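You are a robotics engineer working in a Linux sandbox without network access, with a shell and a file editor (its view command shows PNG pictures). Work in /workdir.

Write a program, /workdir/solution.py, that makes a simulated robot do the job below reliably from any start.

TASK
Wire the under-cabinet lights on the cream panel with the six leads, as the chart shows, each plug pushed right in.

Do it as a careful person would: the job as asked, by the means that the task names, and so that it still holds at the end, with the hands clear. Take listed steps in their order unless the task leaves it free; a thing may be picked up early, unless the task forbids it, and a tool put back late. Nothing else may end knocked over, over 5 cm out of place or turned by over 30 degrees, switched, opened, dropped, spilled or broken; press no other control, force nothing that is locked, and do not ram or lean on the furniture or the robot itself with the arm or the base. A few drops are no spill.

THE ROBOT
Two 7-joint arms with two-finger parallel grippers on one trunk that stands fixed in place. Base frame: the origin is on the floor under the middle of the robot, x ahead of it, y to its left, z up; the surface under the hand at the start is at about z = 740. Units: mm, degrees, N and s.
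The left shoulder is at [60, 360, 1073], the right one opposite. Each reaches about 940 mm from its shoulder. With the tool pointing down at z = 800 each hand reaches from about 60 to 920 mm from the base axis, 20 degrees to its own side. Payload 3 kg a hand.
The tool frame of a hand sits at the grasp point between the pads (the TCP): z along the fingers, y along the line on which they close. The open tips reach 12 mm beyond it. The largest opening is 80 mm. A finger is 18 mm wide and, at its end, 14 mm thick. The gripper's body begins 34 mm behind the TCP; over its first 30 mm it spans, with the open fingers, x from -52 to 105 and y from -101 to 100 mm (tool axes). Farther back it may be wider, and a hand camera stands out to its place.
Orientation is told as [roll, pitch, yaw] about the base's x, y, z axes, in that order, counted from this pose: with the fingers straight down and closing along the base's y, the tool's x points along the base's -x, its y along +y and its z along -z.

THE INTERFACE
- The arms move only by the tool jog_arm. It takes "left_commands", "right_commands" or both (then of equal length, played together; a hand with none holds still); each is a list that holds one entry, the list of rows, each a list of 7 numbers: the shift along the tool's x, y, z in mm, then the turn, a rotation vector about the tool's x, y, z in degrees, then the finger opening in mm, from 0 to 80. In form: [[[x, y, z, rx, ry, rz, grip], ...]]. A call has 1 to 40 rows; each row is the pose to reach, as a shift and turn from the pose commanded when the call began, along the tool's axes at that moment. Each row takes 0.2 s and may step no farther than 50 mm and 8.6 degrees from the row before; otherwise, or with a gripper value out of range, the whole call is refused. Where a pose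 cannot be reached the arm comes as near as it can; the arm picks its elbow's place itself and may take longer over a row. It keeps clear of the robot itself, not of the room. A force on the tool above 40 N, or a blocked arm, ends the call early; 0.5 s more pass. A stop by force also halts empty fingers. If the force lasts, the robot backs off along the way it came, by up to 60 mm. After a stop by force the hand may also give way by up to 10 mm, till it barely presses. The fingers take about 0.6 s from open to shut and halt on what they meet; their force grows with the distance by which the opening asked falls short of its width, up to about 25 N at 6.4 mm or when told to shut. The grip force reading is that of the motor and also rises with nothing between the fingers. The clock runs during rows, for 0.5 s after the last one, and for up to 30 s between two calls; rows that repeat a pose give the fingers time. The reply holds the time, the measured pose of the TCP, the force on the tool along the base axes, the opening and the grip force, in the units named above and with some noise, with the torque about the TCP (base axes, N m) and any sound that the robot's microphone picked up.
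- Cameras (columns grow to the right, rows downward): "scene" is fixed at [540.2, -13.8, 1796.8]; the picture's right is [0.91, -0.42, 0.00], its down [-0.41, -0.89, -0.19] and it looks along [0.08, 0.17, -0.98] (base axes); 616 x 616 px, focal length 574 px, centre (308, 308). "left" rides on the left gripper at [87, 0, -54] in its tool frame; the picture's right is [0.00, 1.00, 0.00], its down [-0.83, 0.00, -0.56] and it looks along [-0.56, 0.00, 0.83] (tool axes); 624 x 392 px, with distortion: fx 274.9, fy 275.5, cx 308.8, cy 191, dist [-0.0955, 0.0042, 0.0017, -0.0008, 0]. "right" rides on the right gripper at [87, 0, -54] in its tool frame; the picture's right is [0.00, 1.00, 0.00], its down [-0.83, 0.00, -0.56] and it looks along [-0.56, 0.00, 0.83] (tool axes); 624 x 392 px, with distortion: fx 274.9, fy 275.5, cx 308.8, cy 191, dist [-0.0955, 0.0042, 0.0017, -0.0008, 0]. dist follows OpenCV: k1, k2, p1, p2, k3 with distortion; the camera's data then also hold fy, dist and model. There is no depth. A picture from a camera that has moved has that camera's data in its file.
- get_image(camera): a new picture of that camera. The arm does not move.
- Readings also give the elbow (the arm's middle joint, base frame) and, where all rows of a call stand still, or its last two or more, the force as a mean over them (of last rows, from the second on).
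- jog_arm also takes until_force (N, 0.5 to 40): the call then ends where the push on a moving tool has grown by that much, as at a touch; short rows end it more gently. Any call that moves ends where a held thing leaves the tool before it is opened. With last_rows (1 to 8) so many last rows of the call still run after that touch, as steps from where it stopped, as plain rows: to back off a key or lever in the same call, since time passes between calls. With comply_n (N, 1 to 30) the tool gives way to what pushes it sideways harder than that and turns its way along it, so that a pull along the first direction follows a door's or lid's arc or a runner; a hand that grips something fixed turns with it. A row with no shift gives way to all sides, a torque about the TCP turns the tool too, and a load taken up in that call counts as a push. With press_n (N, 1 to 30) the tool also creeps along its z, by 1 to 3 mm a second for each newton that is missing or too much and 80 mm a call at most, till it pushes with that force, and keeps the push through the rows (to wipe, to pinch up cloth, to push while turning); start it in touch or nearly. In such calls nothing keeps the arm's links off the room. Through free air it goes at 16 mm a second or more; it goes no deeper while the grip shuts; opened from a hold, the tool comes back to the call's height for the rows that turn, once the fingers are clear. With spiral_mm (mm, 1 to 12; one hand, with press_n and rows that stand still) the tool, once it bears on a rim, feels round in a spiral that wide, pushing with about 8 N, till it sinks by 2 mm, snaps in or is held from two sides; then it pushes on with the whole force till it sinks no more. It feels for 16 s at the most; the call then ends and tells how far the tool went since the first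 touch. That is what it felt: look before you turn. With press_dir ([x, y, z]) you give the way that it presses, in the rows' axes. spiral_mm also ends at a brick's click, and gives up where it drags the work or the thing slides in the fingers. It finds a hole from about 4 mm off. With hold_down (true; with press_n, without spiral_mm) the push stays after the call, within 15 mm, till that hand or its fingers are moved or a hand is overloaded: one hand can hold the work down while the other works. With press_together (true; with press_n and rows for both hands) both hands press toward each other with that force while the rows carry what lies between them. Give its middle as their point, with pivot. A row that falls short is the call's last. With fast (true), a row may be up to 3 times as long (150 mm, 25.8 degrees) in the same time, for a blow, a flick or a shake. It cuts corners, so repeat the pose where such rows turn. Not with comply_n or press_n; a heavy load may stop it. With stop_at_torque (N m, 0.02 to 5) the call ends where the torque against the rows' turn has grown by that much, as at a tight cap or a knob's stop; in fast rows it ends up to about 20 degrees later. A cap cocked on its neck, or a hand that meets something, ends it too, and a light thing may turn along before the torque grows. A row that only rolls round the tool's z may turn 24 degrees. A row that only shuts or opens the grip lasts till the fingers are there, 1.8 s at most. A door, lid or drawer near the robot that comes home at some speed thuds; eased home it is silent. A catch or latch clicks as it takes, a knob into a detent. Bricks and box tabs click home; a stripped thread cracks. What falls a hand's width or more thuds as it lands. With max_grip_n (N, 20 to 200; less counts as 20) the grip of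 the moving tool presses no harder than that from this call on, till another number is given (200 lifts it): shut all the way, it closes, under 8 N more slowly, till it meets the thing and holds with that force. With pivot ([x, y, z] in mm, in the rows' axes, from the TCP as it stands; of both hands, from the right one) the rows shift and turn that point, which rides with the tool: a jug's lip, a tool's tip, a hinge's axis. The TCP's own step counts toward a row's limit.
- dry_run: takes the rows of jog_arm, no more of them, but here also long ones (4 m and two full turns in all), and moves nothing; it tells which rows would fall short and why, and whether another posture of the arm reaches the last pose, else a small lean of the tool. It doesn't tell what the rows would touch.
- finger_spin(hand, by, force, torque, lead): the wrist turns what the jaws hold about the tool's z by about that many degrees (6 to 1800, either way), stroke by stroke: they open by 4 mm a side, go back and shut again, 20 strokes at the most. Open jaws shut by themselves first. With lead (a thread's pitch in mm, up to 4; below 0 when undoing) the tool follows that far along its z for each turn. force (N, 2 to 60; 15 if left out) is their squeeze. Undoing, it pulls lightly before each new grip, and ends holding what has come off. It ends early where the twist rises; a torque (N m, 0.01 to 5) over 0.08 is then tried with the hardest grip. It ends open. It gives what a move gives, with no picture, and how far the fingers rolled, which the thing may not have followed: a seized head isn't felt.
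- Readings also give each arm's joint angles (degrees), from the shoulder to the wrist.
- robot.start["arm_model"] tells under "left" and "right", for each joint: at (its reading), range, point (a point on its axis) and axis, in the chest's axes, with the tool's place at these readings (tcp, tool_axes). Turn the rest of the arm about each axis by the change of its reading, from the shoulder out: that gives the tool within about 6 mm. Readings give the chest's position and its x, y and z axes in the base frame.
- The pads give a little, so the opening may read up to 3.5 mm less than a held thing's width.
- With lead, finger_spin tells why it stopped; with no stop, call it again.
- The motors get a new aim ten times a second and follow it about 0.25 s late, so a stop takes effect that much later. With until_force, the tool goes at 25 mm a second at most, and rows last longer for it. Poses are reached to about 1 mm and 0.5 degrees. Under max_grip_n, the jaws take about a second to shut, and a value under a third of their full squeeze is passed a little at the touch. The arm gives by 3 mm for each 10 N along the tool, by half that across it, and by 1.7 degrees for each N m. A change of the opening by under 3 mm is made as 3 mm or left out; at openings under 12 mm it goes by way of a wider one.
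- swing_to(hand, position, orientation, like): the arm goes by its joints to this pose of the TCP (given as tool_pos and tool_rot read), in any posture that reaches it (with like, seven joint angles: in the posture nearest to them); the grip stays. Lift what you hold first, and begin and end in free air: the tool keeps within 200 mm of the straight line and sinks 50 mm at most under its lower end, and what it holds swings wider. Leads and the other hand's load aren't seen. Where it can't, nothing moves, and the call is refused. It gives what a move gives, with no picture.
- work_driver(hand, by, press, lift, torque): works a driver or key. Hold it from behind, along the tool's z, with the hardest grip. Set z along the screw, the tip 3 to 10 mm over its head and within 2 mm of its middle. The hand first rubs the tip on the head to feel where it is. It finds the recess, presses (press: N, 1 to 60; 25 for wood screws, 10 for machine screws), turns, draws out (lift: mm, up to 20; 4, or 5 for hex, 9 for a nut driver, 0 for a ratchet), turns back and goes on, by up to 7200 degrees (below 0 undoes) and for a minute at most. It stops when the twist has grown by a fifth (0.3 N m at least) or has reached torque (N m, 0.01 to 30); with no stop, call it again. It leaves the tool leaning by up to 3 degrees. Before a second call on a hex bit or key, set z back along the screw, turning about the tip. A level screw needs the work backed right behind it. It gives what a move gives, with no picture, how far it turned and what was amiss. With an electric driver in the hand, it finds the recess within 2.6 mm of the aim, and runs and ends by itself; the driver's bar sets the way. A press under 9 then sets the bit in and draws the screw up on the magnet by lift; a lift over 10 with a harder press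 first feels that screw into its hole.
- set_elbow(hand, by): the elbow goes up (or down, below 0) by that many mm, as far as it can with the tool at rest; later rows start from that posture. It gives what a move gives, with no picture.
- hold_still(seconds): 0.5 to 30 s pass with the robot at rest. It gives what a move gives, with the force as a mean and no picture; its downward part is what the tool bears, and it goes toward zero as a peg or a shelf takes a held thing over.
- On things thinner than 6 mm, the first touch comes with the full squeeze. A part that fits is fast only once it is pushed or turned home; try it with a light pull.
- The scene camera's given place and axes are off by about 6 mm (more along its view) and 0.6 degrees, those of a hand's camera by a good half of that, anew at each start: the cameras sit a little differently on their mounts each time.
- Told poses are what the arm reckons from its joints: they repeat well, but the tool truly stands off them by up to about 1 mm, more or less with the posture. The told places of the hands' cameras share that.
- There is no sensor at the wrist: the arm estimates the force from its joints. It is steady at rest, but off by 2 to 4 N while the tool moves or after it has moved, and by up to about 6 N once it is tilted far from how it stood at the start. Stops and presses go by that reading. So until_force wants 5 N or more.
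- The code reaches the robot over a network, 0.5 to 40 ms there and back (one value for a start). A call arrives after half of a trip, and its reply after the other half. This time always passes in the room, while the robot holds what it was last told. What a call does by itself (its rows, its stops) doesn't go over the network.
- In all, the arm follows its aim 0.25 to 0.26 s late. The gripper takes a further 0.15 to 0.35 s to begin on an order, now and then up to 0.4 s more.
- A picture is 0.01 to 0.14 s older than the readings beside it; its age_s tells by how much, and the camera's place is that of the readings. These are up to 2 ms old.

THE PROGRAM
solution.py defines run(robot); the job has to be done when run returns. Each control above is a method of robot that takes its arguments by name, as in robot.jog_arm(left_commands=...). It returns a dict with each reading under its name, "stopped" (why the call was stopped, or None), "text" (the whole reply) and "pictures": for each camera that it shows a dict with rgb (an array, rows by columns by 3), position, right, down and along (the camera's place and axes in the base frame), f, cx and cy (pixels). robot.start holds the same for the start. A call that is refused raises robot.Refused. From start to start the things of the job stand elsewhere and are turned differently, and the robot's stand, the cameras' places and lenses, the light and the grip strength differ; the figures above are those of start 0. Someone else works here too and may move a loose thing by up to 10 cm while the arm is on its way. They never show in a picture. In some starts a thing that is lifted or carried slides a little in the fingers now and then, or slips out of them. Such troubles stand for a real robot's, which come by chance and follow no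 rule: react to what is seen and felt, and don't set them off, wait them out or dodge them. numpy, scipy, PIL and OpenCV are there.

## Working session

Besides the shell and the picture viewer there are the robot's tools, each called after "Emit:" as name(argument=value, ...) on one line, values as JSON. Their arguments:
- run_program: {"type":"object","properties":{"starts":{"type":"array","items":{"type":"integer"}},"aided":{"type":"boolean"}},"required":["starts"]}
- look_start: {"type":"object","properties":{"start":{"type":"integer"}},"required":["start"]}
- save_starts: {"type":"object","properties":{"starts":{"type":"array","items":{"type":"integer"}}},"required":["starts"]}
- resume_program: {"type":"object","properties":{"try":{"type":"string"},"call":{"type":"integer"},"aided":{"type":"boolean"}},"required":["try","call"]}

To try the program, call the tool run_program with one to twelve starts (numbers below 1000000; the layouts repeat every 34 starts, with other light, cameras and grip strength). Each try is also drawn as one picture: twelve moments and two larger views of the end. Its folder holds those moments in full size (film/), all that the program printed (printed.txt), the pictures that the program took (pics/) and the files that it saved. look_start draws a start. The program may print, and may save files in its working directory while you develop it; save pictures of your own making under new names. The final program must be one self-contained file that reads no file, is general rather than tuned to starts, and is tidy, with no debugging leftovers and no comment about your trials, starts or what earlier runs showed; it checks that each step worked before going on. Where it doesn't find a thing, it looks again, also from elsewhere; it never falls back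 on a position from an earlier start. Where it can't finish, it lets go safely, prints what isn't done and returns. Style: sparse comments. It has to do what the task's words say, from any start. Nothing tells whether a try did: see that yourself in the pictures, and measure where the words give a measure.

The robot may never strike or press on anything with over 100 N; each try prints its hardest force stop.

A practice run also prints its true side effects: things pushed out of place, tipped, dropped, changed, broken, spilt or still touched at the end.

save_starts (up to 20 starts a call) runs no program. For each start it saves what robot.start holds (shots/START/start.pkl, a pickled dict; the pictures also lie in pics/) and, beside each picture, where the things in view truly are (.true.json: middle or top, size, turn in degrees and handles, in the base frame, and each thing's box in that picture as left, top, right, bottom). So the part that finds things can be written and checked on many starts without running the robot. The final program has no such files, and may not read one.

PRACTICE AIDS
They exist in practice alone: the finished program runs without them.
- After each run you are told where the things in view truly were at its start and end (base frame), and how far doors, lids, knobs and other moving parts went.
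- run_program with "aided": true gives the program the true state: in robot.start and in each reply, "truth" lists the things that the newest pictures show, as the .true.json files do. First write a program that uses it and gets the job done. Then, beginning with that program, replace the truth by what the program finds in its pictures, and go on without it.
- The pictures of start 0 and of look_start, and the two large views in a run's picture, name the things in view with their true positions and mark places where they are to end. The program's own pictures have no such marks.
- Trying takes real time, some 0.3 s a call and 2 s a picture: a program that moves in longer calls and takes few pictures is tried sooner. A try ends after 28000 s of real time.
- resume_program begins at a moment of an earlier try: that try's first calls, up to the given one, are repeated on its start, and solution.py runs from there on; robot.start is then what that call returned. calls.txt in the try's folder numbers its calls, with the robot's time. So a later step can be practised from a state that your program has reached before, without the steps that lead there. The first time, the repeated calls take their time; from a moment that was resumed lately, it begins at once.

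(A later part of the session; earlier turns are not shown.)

View /workdir/v/m0.png

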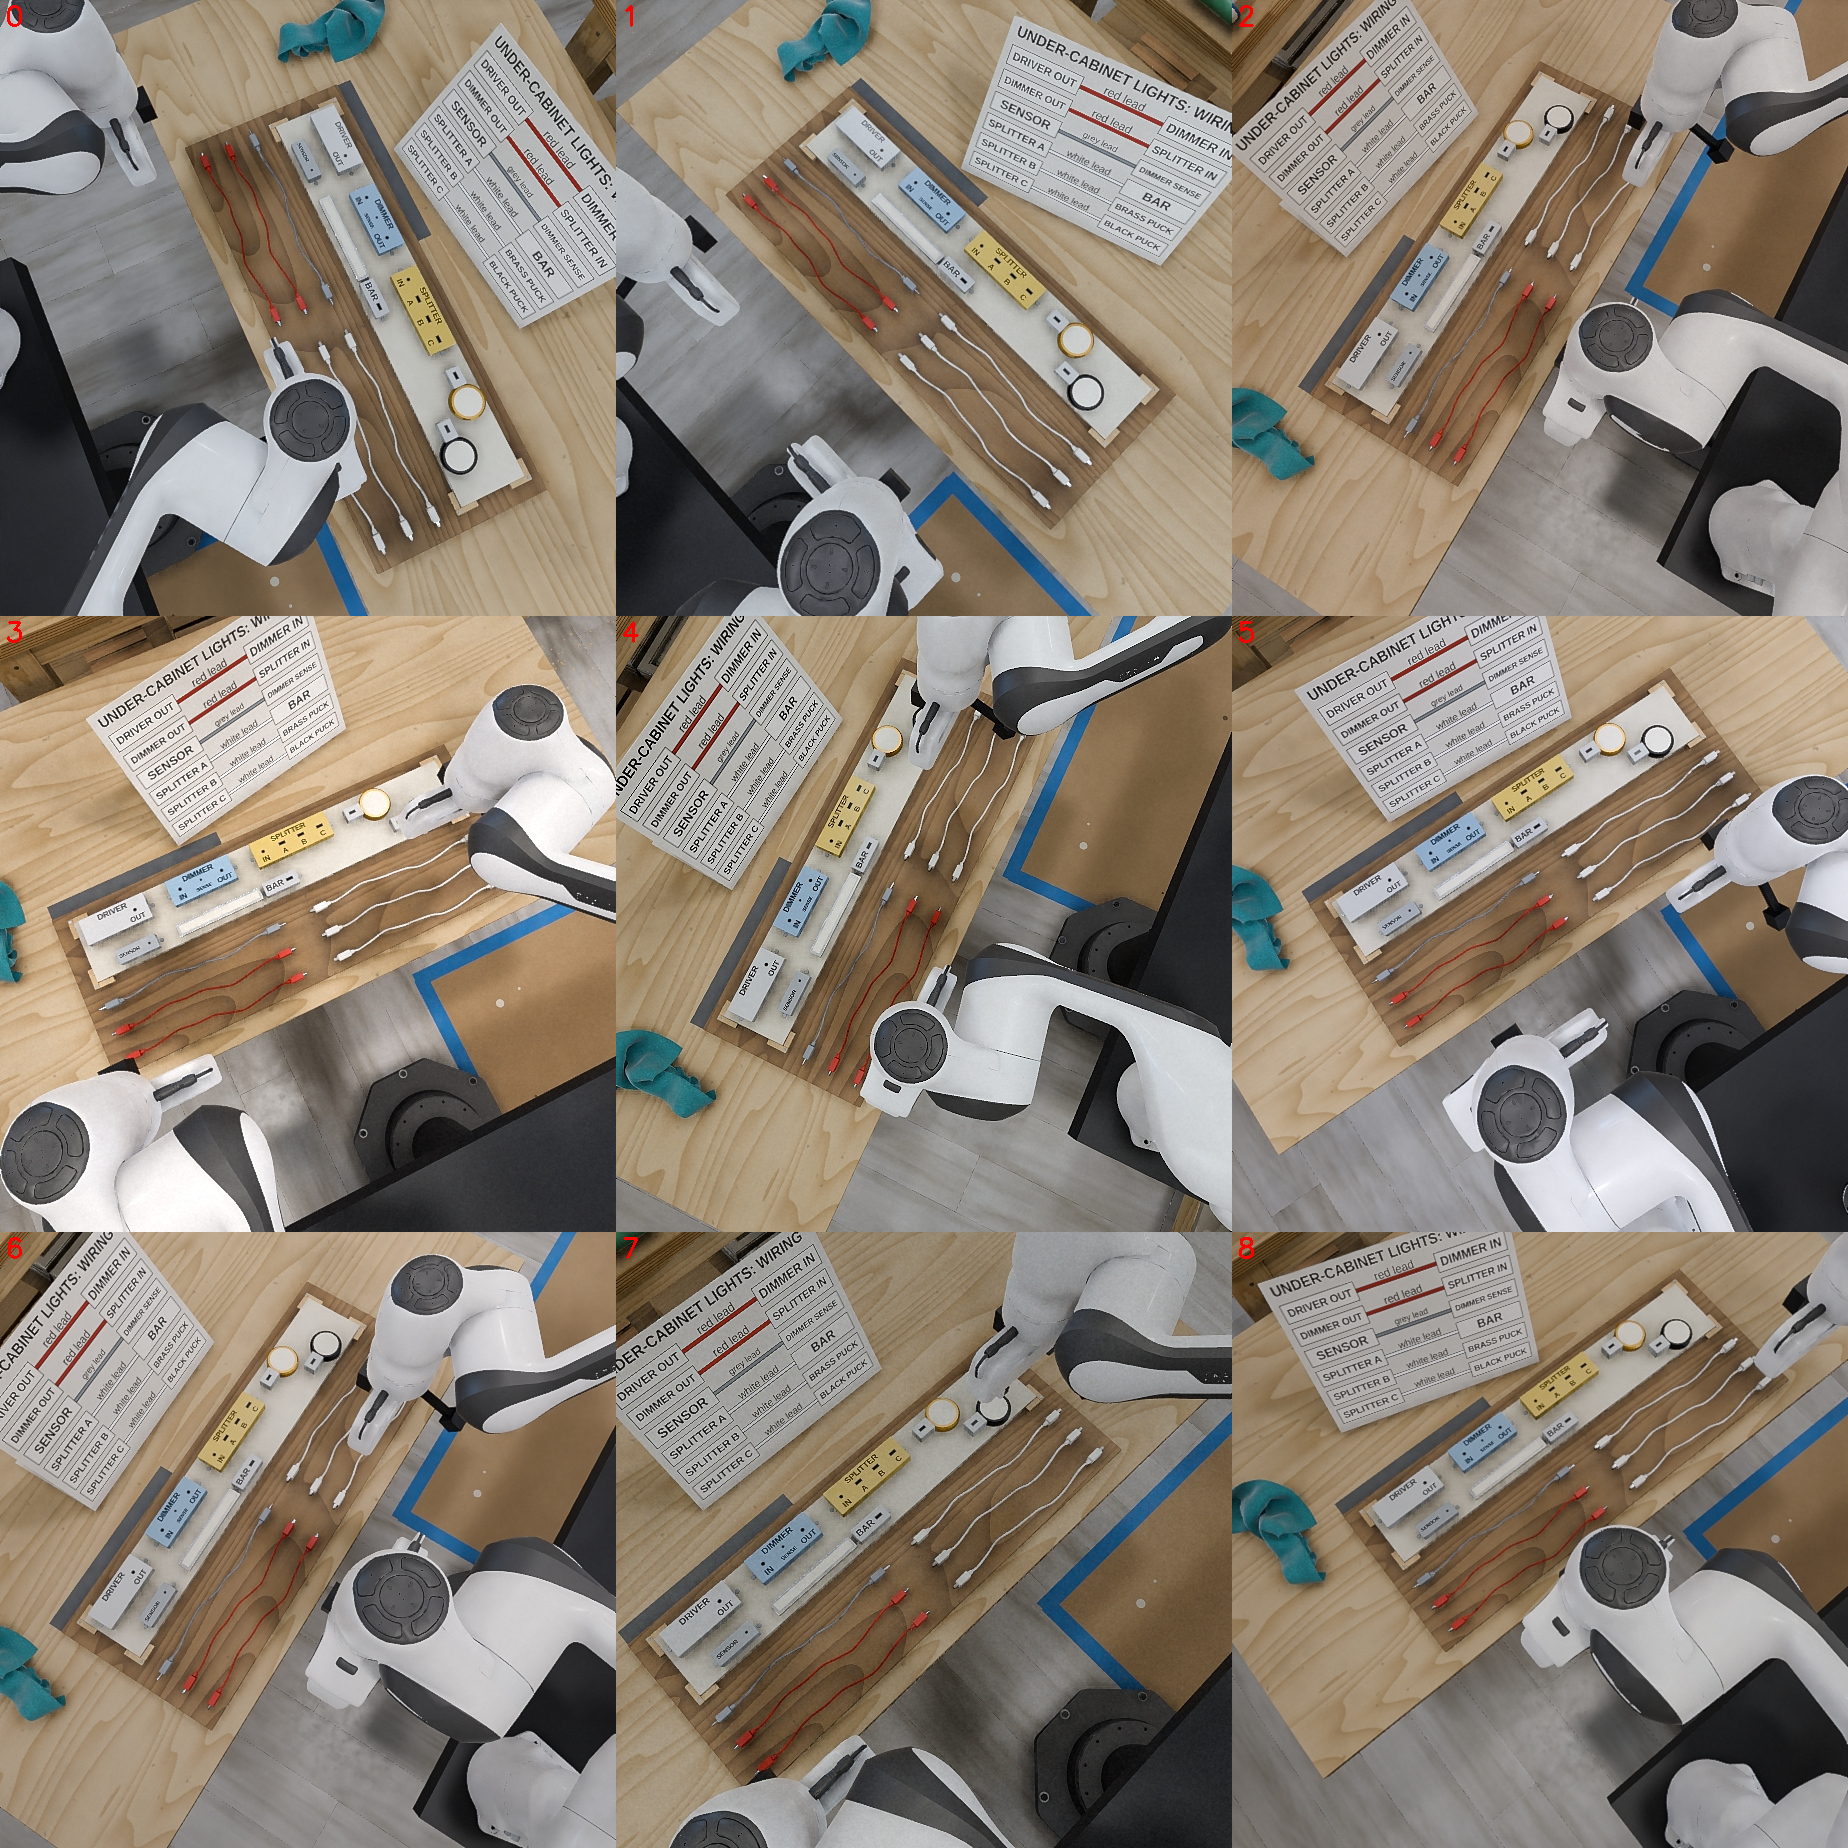

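View /workdir/v/m1.png

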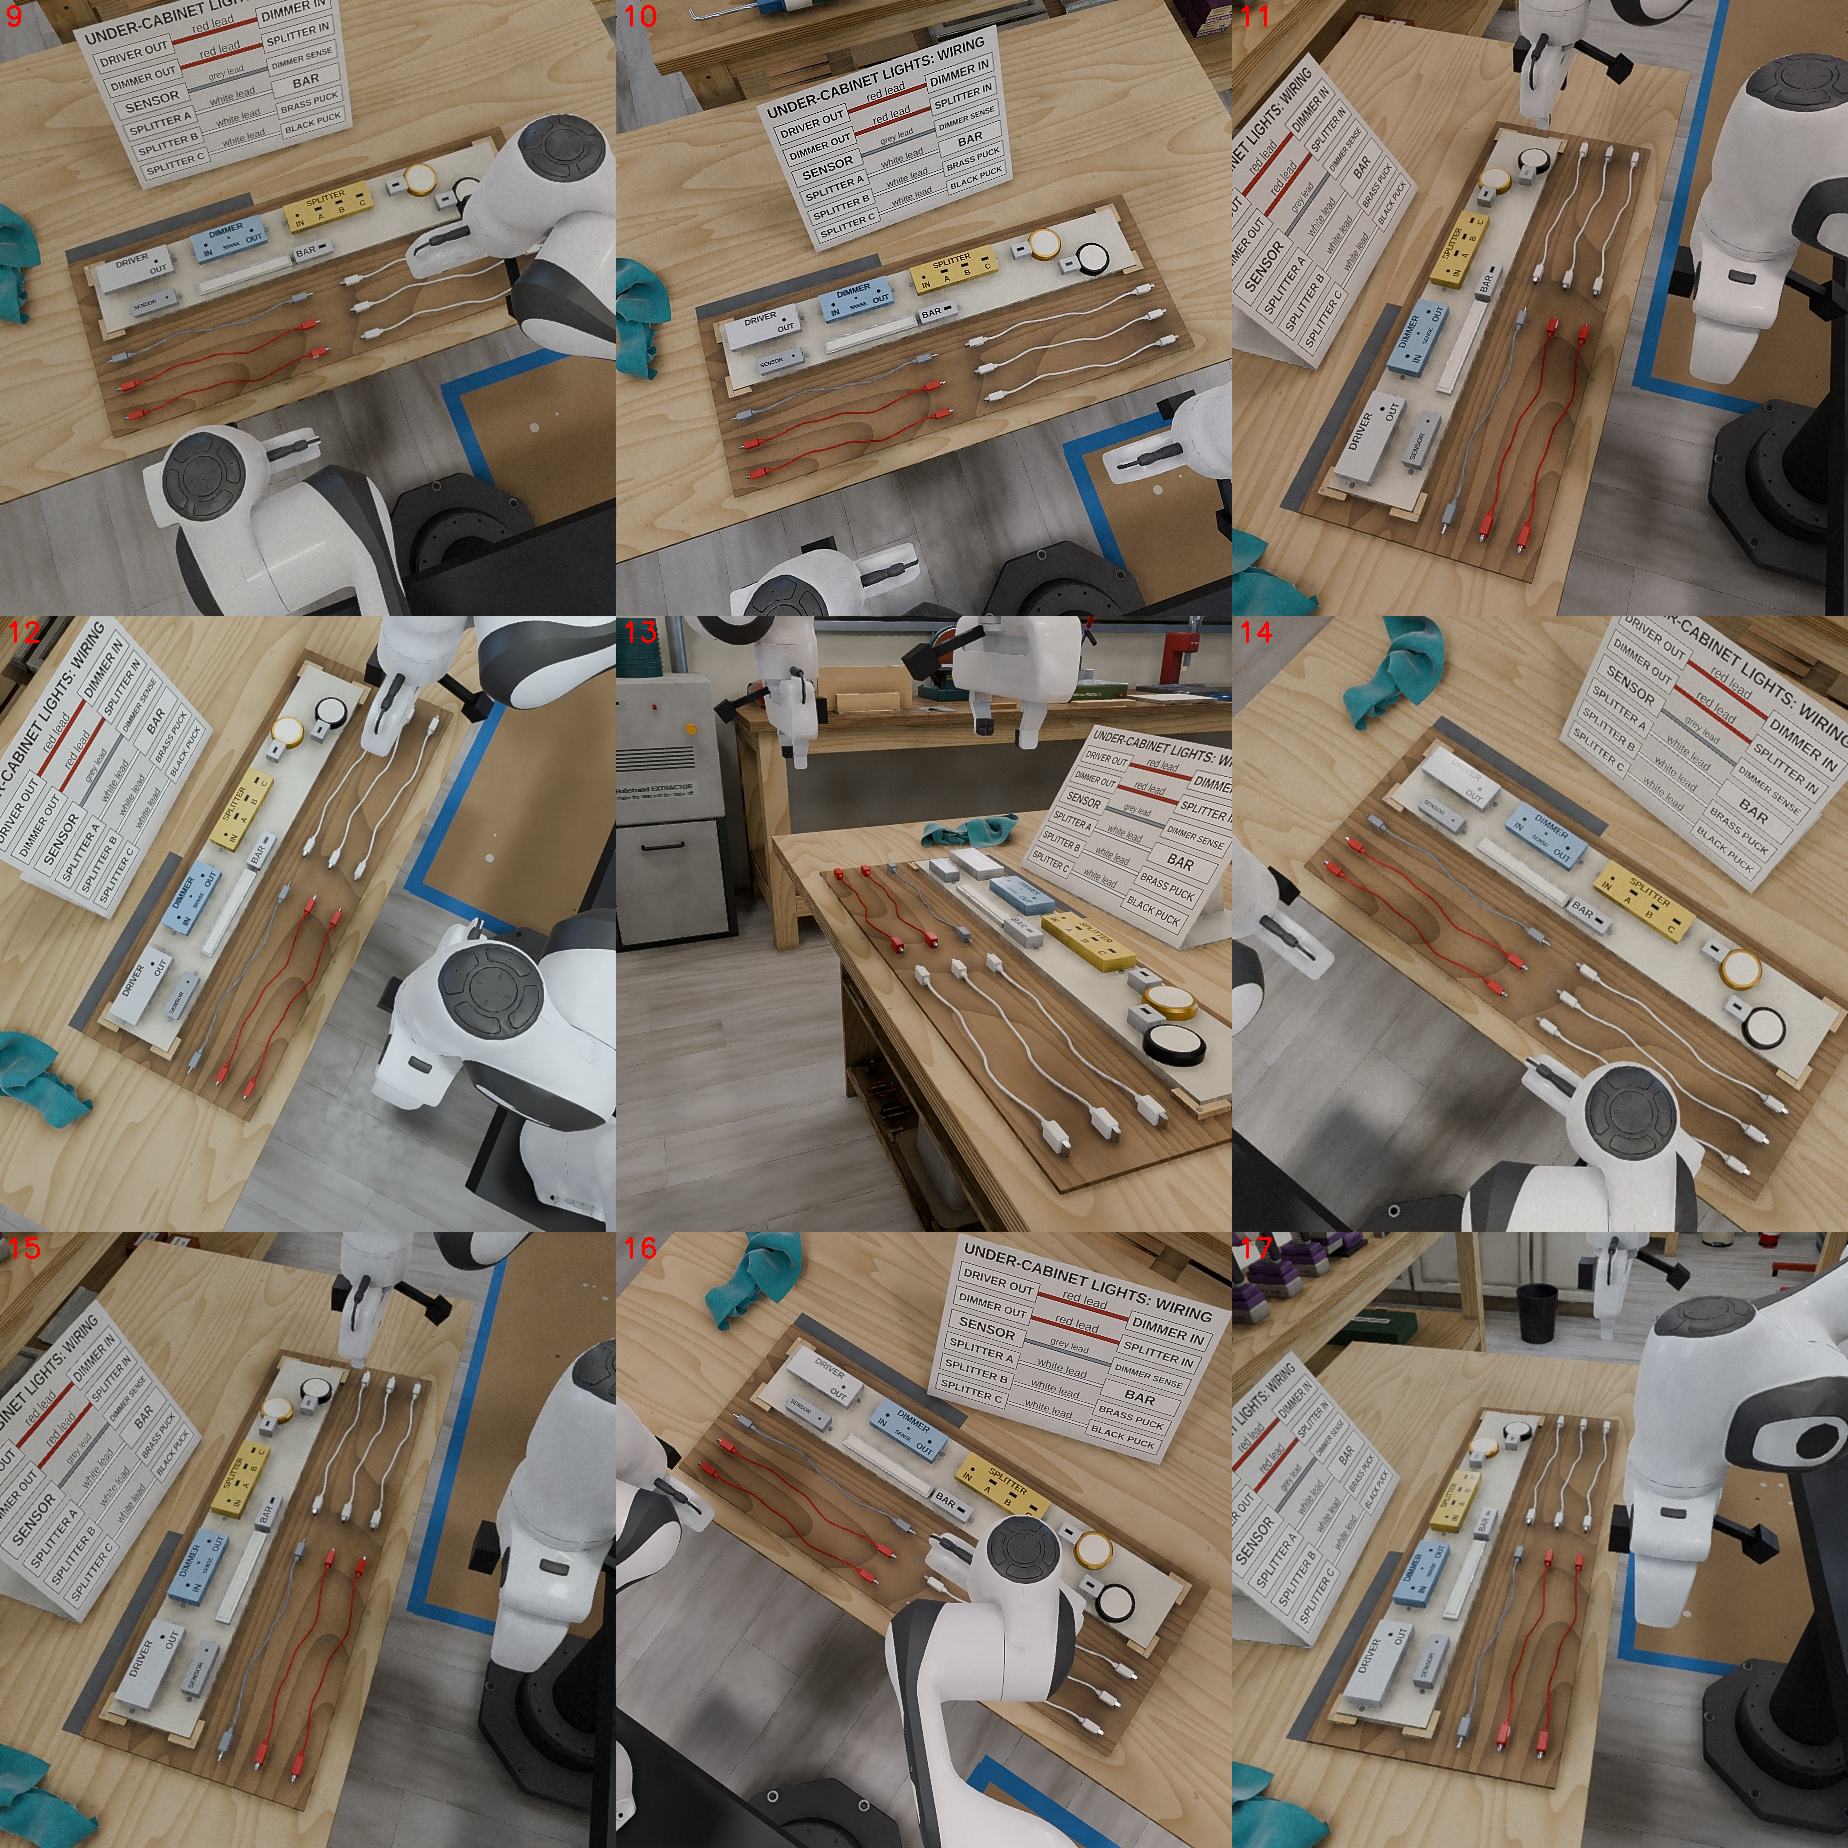

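View /workdir/v/m2.png

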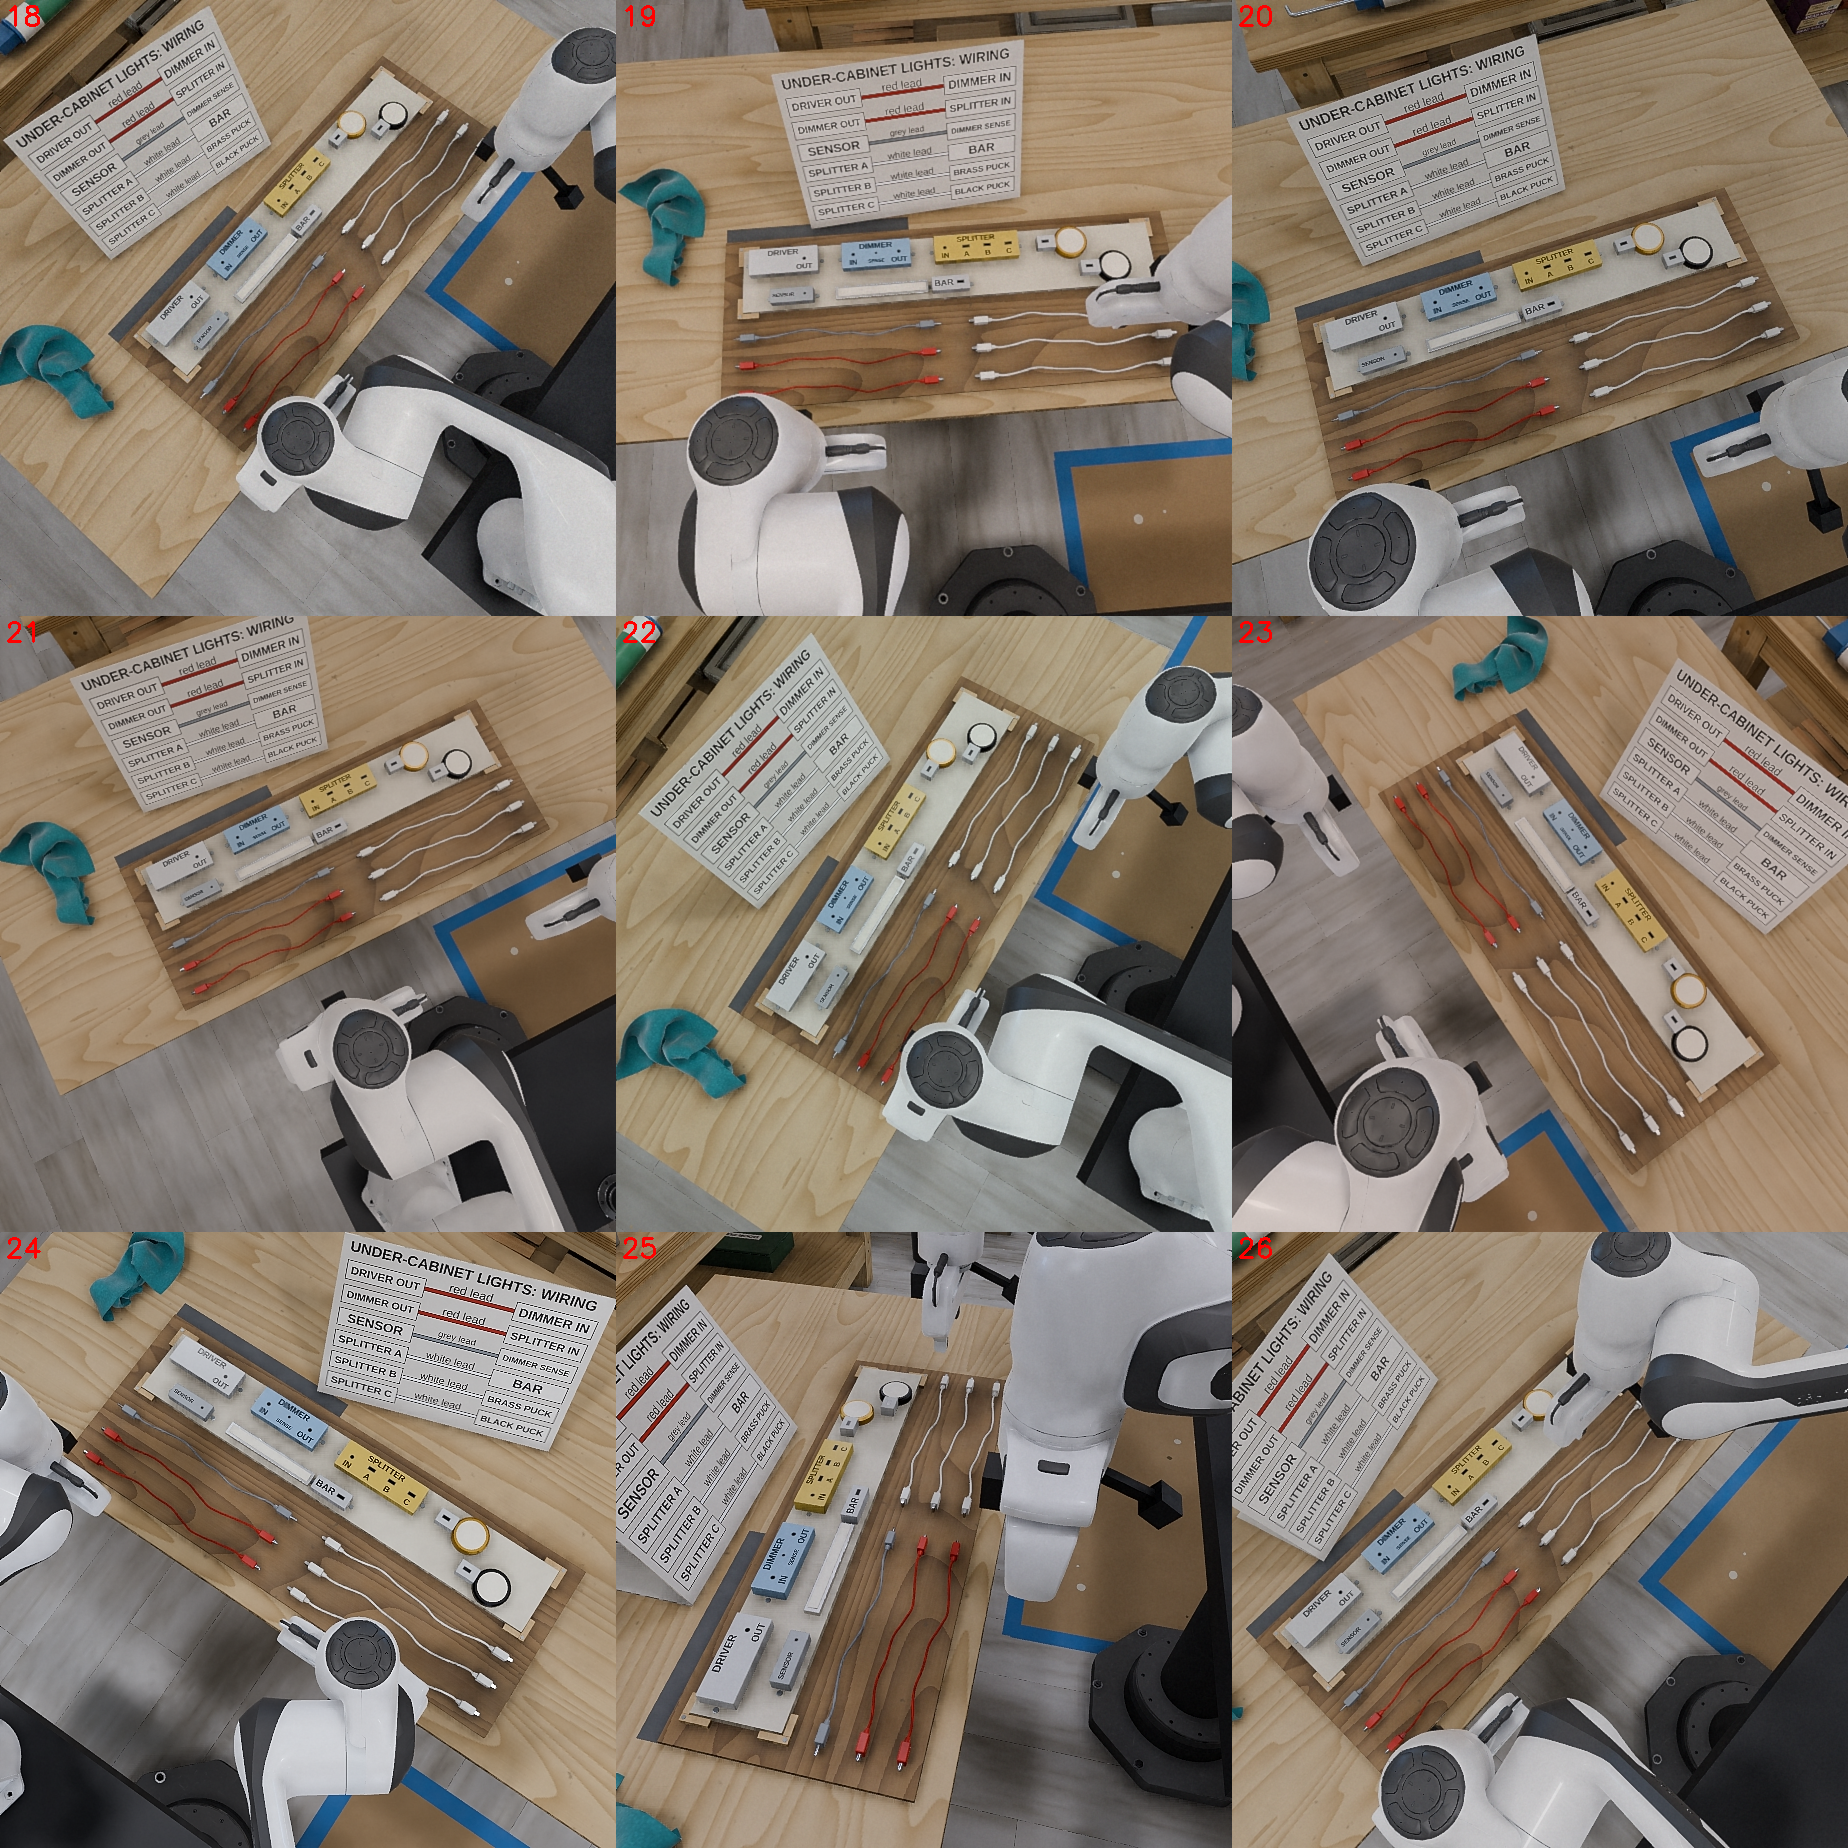

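View /workdir/v/m3.png

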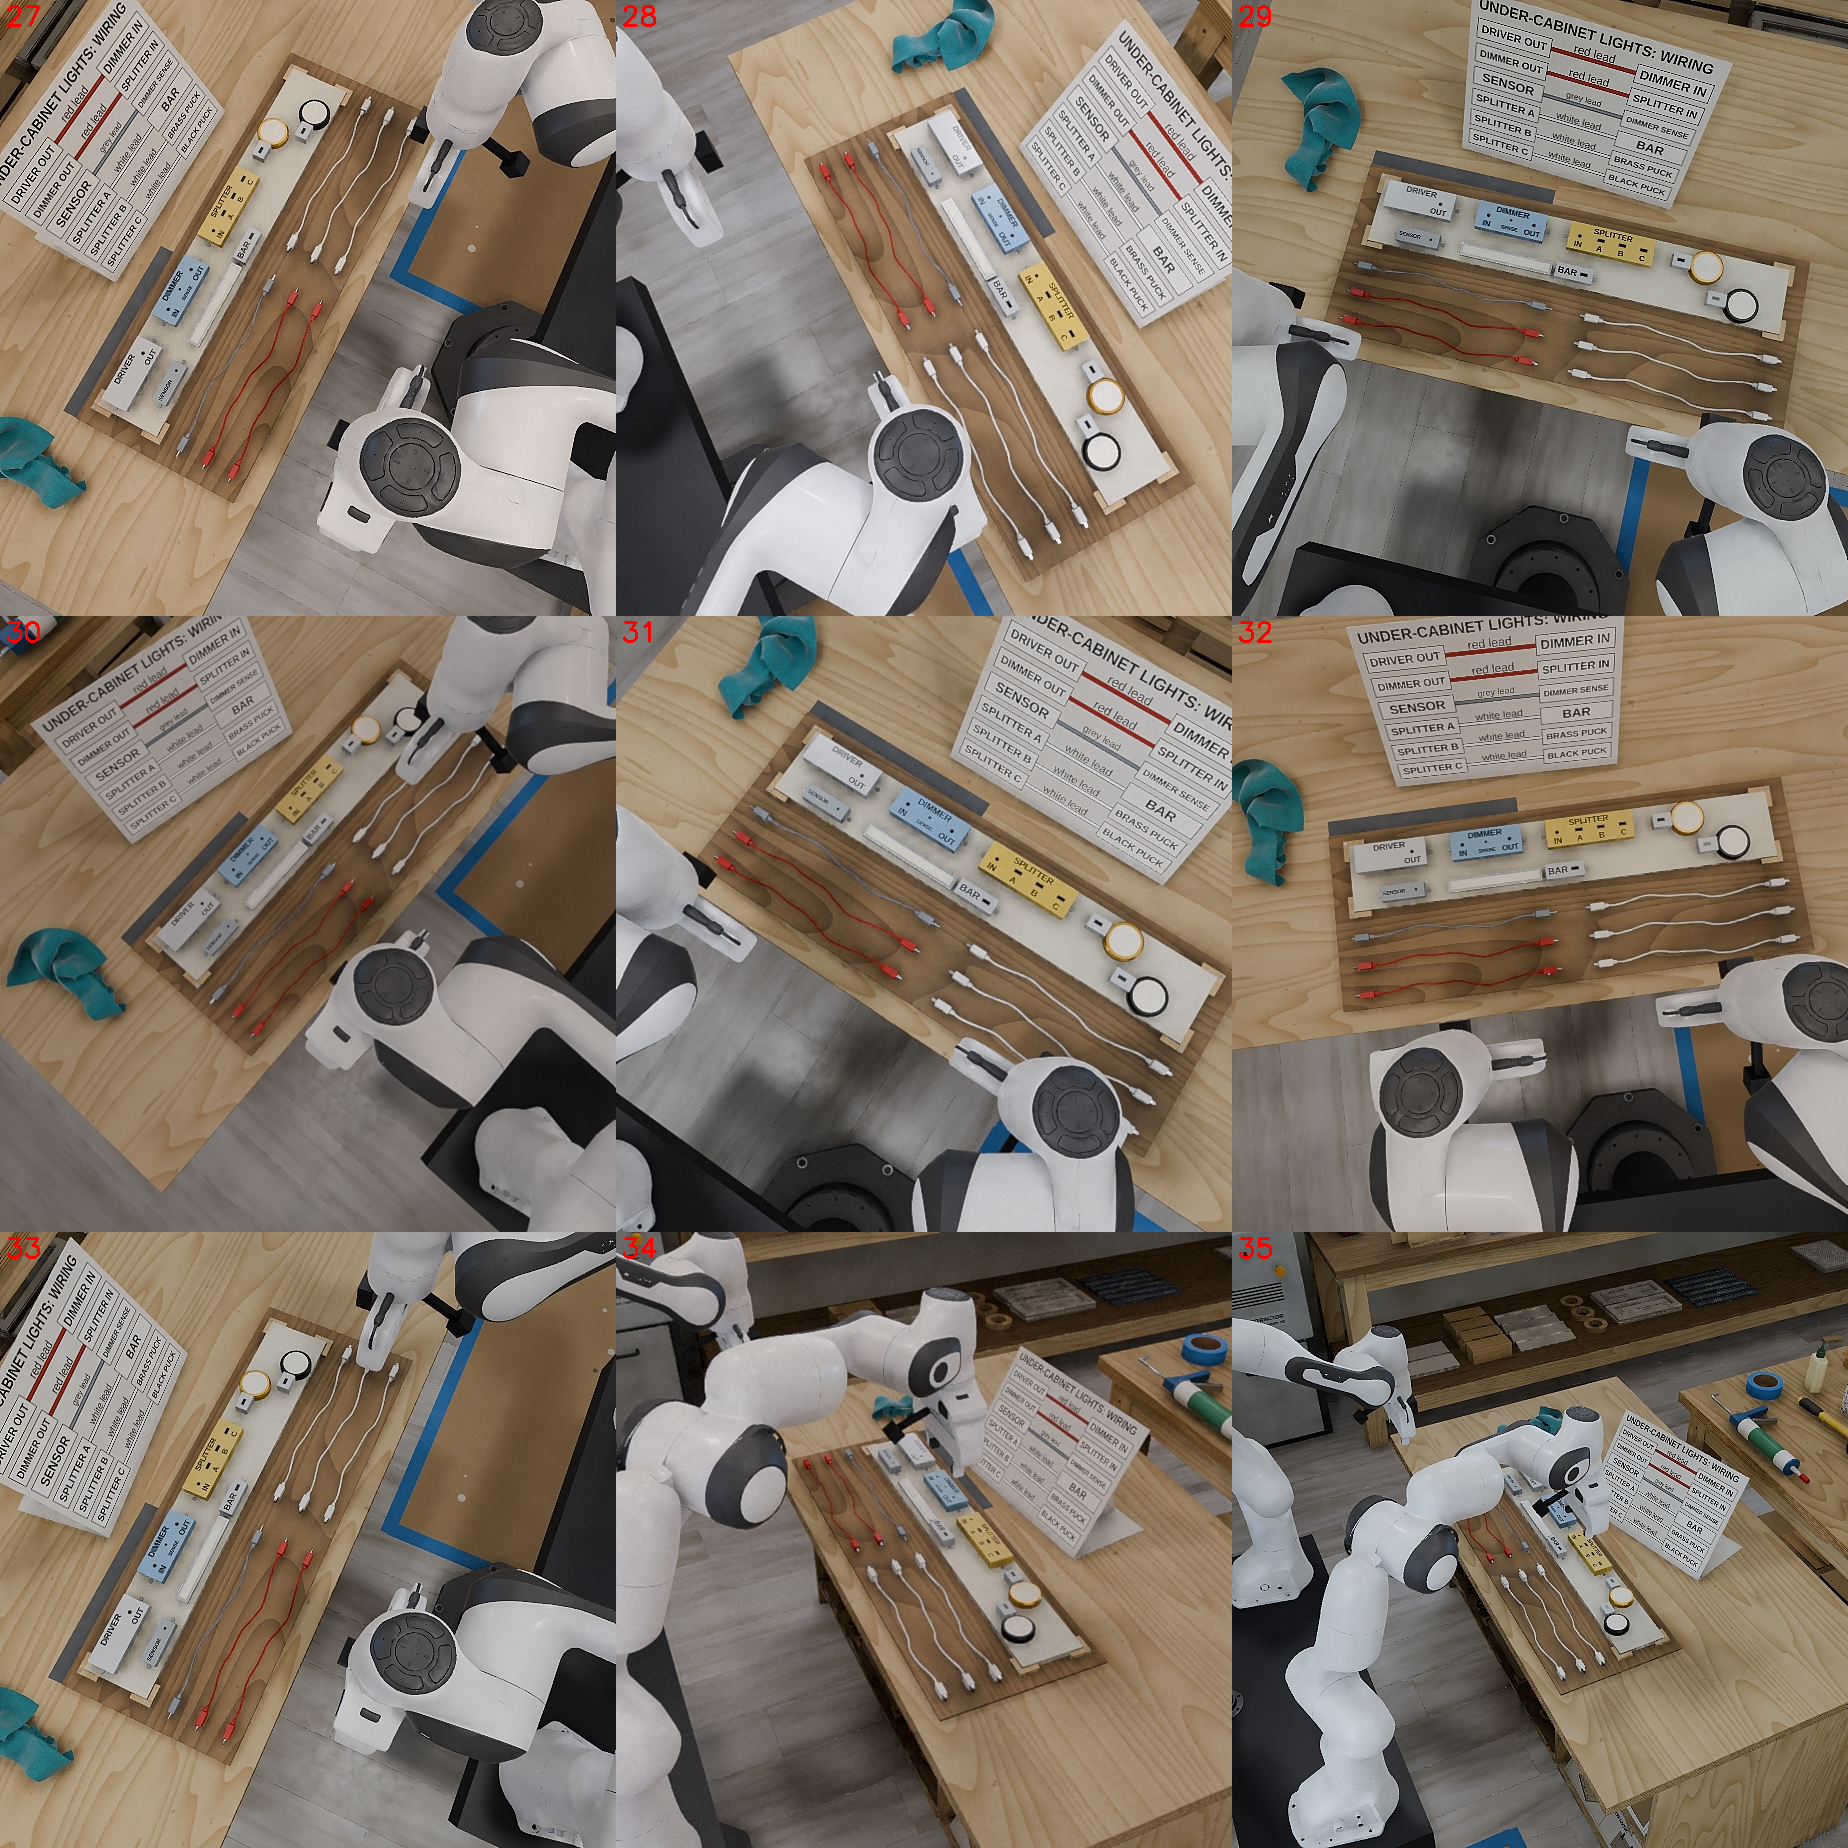

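```bash
cd /workdir; python3 -c "
import json,pickle,numpy as np
np.set_printoptions(suppress=True,precision=1,linewidth=200)
names=set()
for i in range(40):
    d=pickle.load(open(f'shots/{i}/start.pkl','rb'))
    T={}
    for c in ['scene','left','right']:
        for t in json.load(open(f'shots/{i}/pics/000_{c}.true.json'))['things']:
            names.add(t['name'])
            T[(t['name'],tuple(t['centre']))]=t
    L=[(k[1],t) for k,t in T.items() if 'lead' in k[0]]
    g=[t for k,t in T.items() if k[0]=='grey sensor lead'][0]
    c=np.array(g['corners']); a=np.degrees(np.arctan2(*(c[0]-c[2])[[0,1]]))
    print(i,g['centre'],round(a,1),d['left_tool_pos'],d['left_tool_rot'],d['right_tool_pos'],d['right_tool_rot'],d['chest position'],d['pictures']['scene']['position'], d['pictures']['left']['f'], d['pictures']['right']['f'],d['pictures']['left']['rgb'].shape)
print(names)
"
```

```text
0 [674.0, 345.0, 749.0] 0.0 [475.3, 475.0, 989.6] [0.0, 0.0, 0.0] [545.3, -15.1, 1012.9] [0.0, 0.0, 0.0] [-0.1, -0.1, 1073.0] [ 540.2  -13.8 1796.8] 274.9 274.9 (392, 624, 3)
1 [674.0, 345.0, 749.0] 0.0 [439.9, 337.0, 1057.9] [0.0, 0.0, 0.1] [408.8, -43.4, 1092.6] [0.0, -0.2, 0.0] [-0.0, -0.0, 1073.0] [ 526.5  -18.4 1795.1] 274.9 274.9 (392, 624, 3)
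2 [674.0, 345.0, 749.0] 0.0 [433.8, 313.3, 1002.0] [0.0, 0.0, 0.0] [522.9, -68.4, 1002.7] [0.0, 0.0, 0.0] [0.0, -0.0, 1073.1] [ 442.8  447.2 1789. ] 274.9 274.9 (392, 624, 3)
3 [674.0, 345.0, 749.0] 0.0 [489.4, 417.1, 1083.8] [0.1, 0.0, -0.1] [676.5, -140.9, 997.7] [0.0, 0.0, 0.1] [0.2, 0.0, 1073.0] [ 489.6  205.  1798.3] 274.9 274.9 (392, 624, 3)
4 [674.0, 395.0, 749.0] 0.0 [508.2, 445.3, 995.5] [0.0, 0.0, 0.0] [670.7, -8.8, 1007.0] [0.0, 0.0, 0.0] [-0.2, -0.1, 1073.0] [ 504.7  412.5 1814.6] 274.9 274.9 (392, 624, 3)
5 [674.0, 345.0, 749.0] 0.0 [420.5, 338.5, 1096.4] [0.0, 0.0, 0.0] [483.9, -37.0, 1014.6] [0.0, 0.0, -0.1] [-0.1, 0.1, 1073.1] [ 493.3  271.2 1821.5] 274.9 274.9 (392, 624, 3)
6 [674.0, 345.0, 749.0] 0.0 [428.5, 298.4, 1094.8] [-0.1, 0.0, 0.0] [553.9, -9.2, 1004.9] [0.0, 0.0, 0.0] [0.0, 0.1, 1073.0] [ 464.3  383.7 1785.2] 274.9 274.9 (392, 624, 3)
7 [674.0, 345.0, 749.0] 0.0 [462.3, 450.1, 1094.0] [0.0, 0.1, 0.1] [678.6, -118.0, 1066.9] [0.1, 0.0, -0.1] [-0.1, -0.0, 1073.0] [ 438.1  300.7 1807.7] 274.9 274.9 (392, 624, 3)
8 [674.0, 345.0, 749.0] 0.0 [430.7, 342.6, 1072.4] [0.0, 0.0, 0.0] [524.4, -107.6, 1094.0] [0.0, 0.0, 0.0] [-0.1, -0.0, 1072.8] [ 407.2  438.3 1809.6] 274.9 274.9 (392, 624, 3)
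9 [674.0, 395.0, 749.0] 0.0 [422.5, 389.8, 1015.8] [0.0, 0.0, 0.0] [581.2, 13.5, 1051.4] [0.0, 0.0, 0.0] [0.1, -0.1, 1073.0] [ 404.3  303.2 1805.8] 274.9 274.9 (392, 624, 3)
10 [674.0, 345.0, 749.0] 0.0 [383.2, 381.7, 1017.8] [0.0, 0.0, -0.1] [407.4, -55.0, 1056.3] [0.0, 0.0, -0.1] [-0.1, -0.1, 1073.1] [ 439.2  242.3 1795.9] 274.9 274.9 (392, 624, 3)
11 [674.0, 345.0, 749.0] 0.0 [414.9, 329.7, 1066.7] [0.0, -0.1, 0.0] [679.6, -15.7, 1037.0] [0.0, 0.0, 0.0] [-0.0, 0.0, 1073.1] [ 480.3  732.9 1594.1] 274.9 274.9 (392, 624, 3)
12 [674.0, 345.0, 749.0] 0.0 [409.8, 323.3, 1091.5] [0.0, 0.0, 0.0] [599.0, -45.4, 1074.8] [0.0, -0.1, -0.1] [0.1, -0.2, 1073.1] [ 504.4  424.  1770.6] 274.9 274.9 (392, 624, 3)
13 [674.0, 345.0, 749.0] 0.0 [480.0, 392.1, 994.6] [0.0, 0.0, 0.0] [624.6, -8.0, 1075.5] [0.0, 0.0, 0.0] [0.2, -0.0, 1073.0] [ 283.6 -654.9 1163.7] 274.9 274.9 (392, 624, 3)
14 [674.0, 345.0, 749.0] 0.0 [432.2, 388.5, 1007.9] [0.0, 0.0, 0.0] [481.5, -60.3, 996.2] [0.1, -0.1, -0.1] [-0.1, 0.0, 1072.8] [ 420.7  -20.9 1824.9] 274.9 274.9 (392, 624, 3)
15 [674.0, 345.0, 749.0] 0.0 [389.7, 368.8, 1087.5] [0.0, 0.1, 0.0] [635.9, -25.0, 1037.6] [0.0, 0.0, 0.0] [0.0, 0.1, 1073.0] [ 492.2  718.7 1626.2] 274.9 274.9 (392, 624, 3)
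16 [674.0, 345.0, 749.0] 0.0 [470.9, 442.1, 1006.2] [0.0, 0.0, 0.0] [591.8, -30.3, 1068.1] [0.0, 0.0, -0.1] [0.0, -0.2, 1072.9] [ 379.9  -52.4 2121.3] 274.9 274.9 (392, 624, 3)
17 [674.0, 345.0, 749.0] 0.0 [464.3, 425.0, 994.9] [0.0, 0.0, 0.0] [564.6, -27.9, 1087.8] [0.0, 0.0, 0.0] [-0.1, 0.0, 1072.9] [ 502.9  858.  1442.6] 274.9 274.9 (392, 624, 3)
18 [674.0, 345.0, 749.0] 0.0 [473.8, 473.3, 997.4] [0.0, 0.0, 0.0] [484.7, -19.9, 1040.0] [0.0, 0.0, 0.0] [-0.1, -0.2, 1073.2] [ 465.1  467.9 1801.1] 274.9 274.9 (392, 624, 3)
19 [674.0, 345.0, 749.0] 0.0 [423.1, 346.4, 1044.6] [0.0, 0.0, 0.0] [564.9, -106.5, 1074.6] [0.0, 0.0, -0.1] [-0.1, -0.1, 1073.0] [ 367.8  199.8 1774.5] 274.9 274.9 (392, 624, 3)
20 [674.0, 345.0, 749.0] 0.0 [433.3, 363.9, 1095.9] [0.0, 0.1, 0.1] [408.2, -38.0, 1051.8] [-0.1, 0.0, 0.1] [-0.1, -0.1, 1072.9] [ 417.3  253.4 1790.5] 274.9 274.9 (392, 624, 3)
21 [674.0, 395.0, 749.0] 0.0 [399.4, 347.3, 1066.4] [0.0, 0.0, 0.0] [409.0, -36.7, 1078.9] [0.0, 0.0, 0.0] [0.1, 0.0, 1072.9] [ 473.8  377.4 1825. ] 274.9 274.9 (392, 624, 3)
22 [674.0, 345.0, 749.0] 0.0 [508.1, 431.6, 1018.8] [0.0, 0.0, -0.1] [482.7, -41.8, 997.4] [0.0, 0.1, -0.2] [-0.1, -0.0, 1072.8] [ 523.9  422.1 1809.5] 274.9 274.9 (392, 624, 3)
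23 [674.0, 345.0, 749.0] 0.0 [446.1, 393.0, 1012.6] [0.0, 0.0, 0.0] [408.9, -36.4, 1094.6] [0.0, 0.0, 0.0] [-0.1, 0.0, 1073.0] [ 511.2  -69.4 1781.4] 274.9 274.9 (392, 624, 3)
24 [674.0, 345.0, 749.0] 0.0 [480.6, 417.6, 1039.3] [0.0, -0.1, 0.0] [481.2, -65.8, 1027.9] [0.0, 0.0, -0.1] [0.0, 0.0, 1073.0] [ 387.2  -73.5 2119.4] 274.9 274.9 (392, 624, 3)
25 [674.0, 395.0, 749.0] 0.0 [464.0, 465.0, 1072.3] [0.0, 0.1, 0.0] [633.5, 13.6, 1008.1] [0.0, -0.1, 0.0] [0.0, 0.0, 1072.9] [ 479.3  863.1 1509.4] 274.9 274.9 (392, 624, 3)
26 [674.0, 345.0, 749.0] 0.0 [450.6, 423.1, 992.5] [0.1, 0.0, 0.0] [632.7, -35.1, 1062.7] [0.0, 0.0, 0.0] [-0.1, 0.1, 1073.0] [ 417.5  322.1 1762.8] 274.9 274.9 (392, 624, 3)
27 [674.0, 395.0, 749.0] 0.0 [404.8, 426.0, 1096.5] [0.0, 0.0, 0.0] [485.2, 0.6, 1034.1] [0.0, 0.0, 0.0] [0.0, 0.2, 1073.1] [ 481.1  438.4 1791.5] 274.9 274.9 (392, 624, 3)
28 [674.0, 345.0, 749.0] 0.0 [379.0, 377.0, 1089.4] [0.0, 0.0, 0.0] [482.0, -58.0, 1041.4] [0.0, 0.0, -0.1] [0.1, 0.2, 1073.0] [ 476.8  -73.8 1792.5] 274.9 274.9 (392, 624, 3)
29 [674.0, 345.0, 749.0] 0.0 [511.7, 476.2, 1048.5] [0.0, 0.0, 0.0] [478.7, -78.1, 1041.1] [0.0, 0.0, 0.0] [-0.4, -0.1, 1073.0] [ 484.9  135.8 1833.4] 274.9 274.9 (392, 624, 3)
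30 [674.0, 345.0, 749.0] 0.0 [463.7, 361.9, 1073.8] [0.0, 0.0, -0.1] [621.2, -8.6, 1066.1] [0.0, 0.1, 0.0] [0.1, 0.0, 1073.1] [ 497.   429.1 1825.3] 274.9 274.9 (392, 624, 3)
31 [674.0, 345.0, 749.0] 0.0 [474.2, 388.1, 1023.2] [0.0, 0.0, 0.0] [511.3, -67.9, 988.8] [0.0, 0.0, 0.1] [0.0, -0.1, 1073.0] [ 476.6   47.5 1817.9] 274.9 274.9 (392, 624, 3)
32 [674.0, 345.0, 749.0] 0.0 [454.3, 305.6, 1042.2] [0.0, 0.0, 0.0] [483.3, -40.3, 1033.2] [0.0, 0.0, 0.0] [0.1, -0.1, 1072.8] [ 507.5  190.9 1832.3] 274.9 274.9 (392, 624, 3)
33 [674.0, 345.0, 749.0] 0.0 [400.2, 338.4, 1002.9] [0.0, 0.0, 0.0] [568.8, -118.1, 1052.9] [0.0, 0.0, 0.0] [0.0, 0.2, 1073.0] [ 465.4  410.8 1756.2] 274.9 274.9 (392, 624, 3)
34 [674.0, 345.0, 749.0] 0.0 [428.5, 426.0, 1059.6] [0.0, 0.0, 0.0] [671.6, -36.2, 1082.2] [0.0, -0.1, -0.1] [0.1, 0.0, 1073.0] [  163.4 -1120.6  1866.7] 274.9 274.9 (392, 624, 3)
35 [674.0, 345.0, 749.0] 0.0 [431.2, 425.8, 1058.3] [0.0, -0.1, 0.0] [672.1, -116.6, 1089.8] [0.0, 0.0, 0.0] [-0.1, 0.1, 1073.1] [   -8.4 -1342.7  2323.1] 274.9 274.9 (392, 624, 3)
36 [674.0, 345.0, 749.0] 0.0 [564.8, 391.8, 1044.8] [0.0, -0.1, 0.0] [672.6, -34.8, 1023.0] [0.0, 0.0, 0.0] [0.1, 0.1, 1072.9] [-280.7 1538.1 2330.1] 274.9 274.9 (392, 624, 3)
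37 [674.0, 345.0, 749.0] 0.0 [496.9, 448.3, 1038.6] [0.0, 0.0, 0.0] [539.7, -8.9, 1027.9] [0.1, 0.0, -0.1] [-0.1, 0.0, 1073.1] [ 552.2 -190.1 1749.4] 274.9 274.9 (392, 624, 3)
38 [674.0, 395.0, 749.0] 0.0 [540.5, 423.7, 1089.7] [0.0, 0.0, 0.0] [483.5, -38.6, 1027.0] [0.0, 0.0, 0.0] [-0.0, 0.1, 1073.0] [ 478.9  -51.5 1809.3] 274.9 274.9 (392, 624, 3)
39 [674.0, 345.0, 749.0] 0.0 [412.2, 368.5, 1050.7] [0.0, 0.1, 0.0] [653.1, -129.4, 1014.6] [0.0, 0.0, 0.0] [-0.1, 0.1, 1073.1] [ 504.6  410.5 1789.9] 274.9 274.9 (392, 624, 3)
{'grey sensor lead', 'red supply lead', 'white lamp lead', 'red supply plug', 'white lamp plug', 'grey sensor plug'}
```

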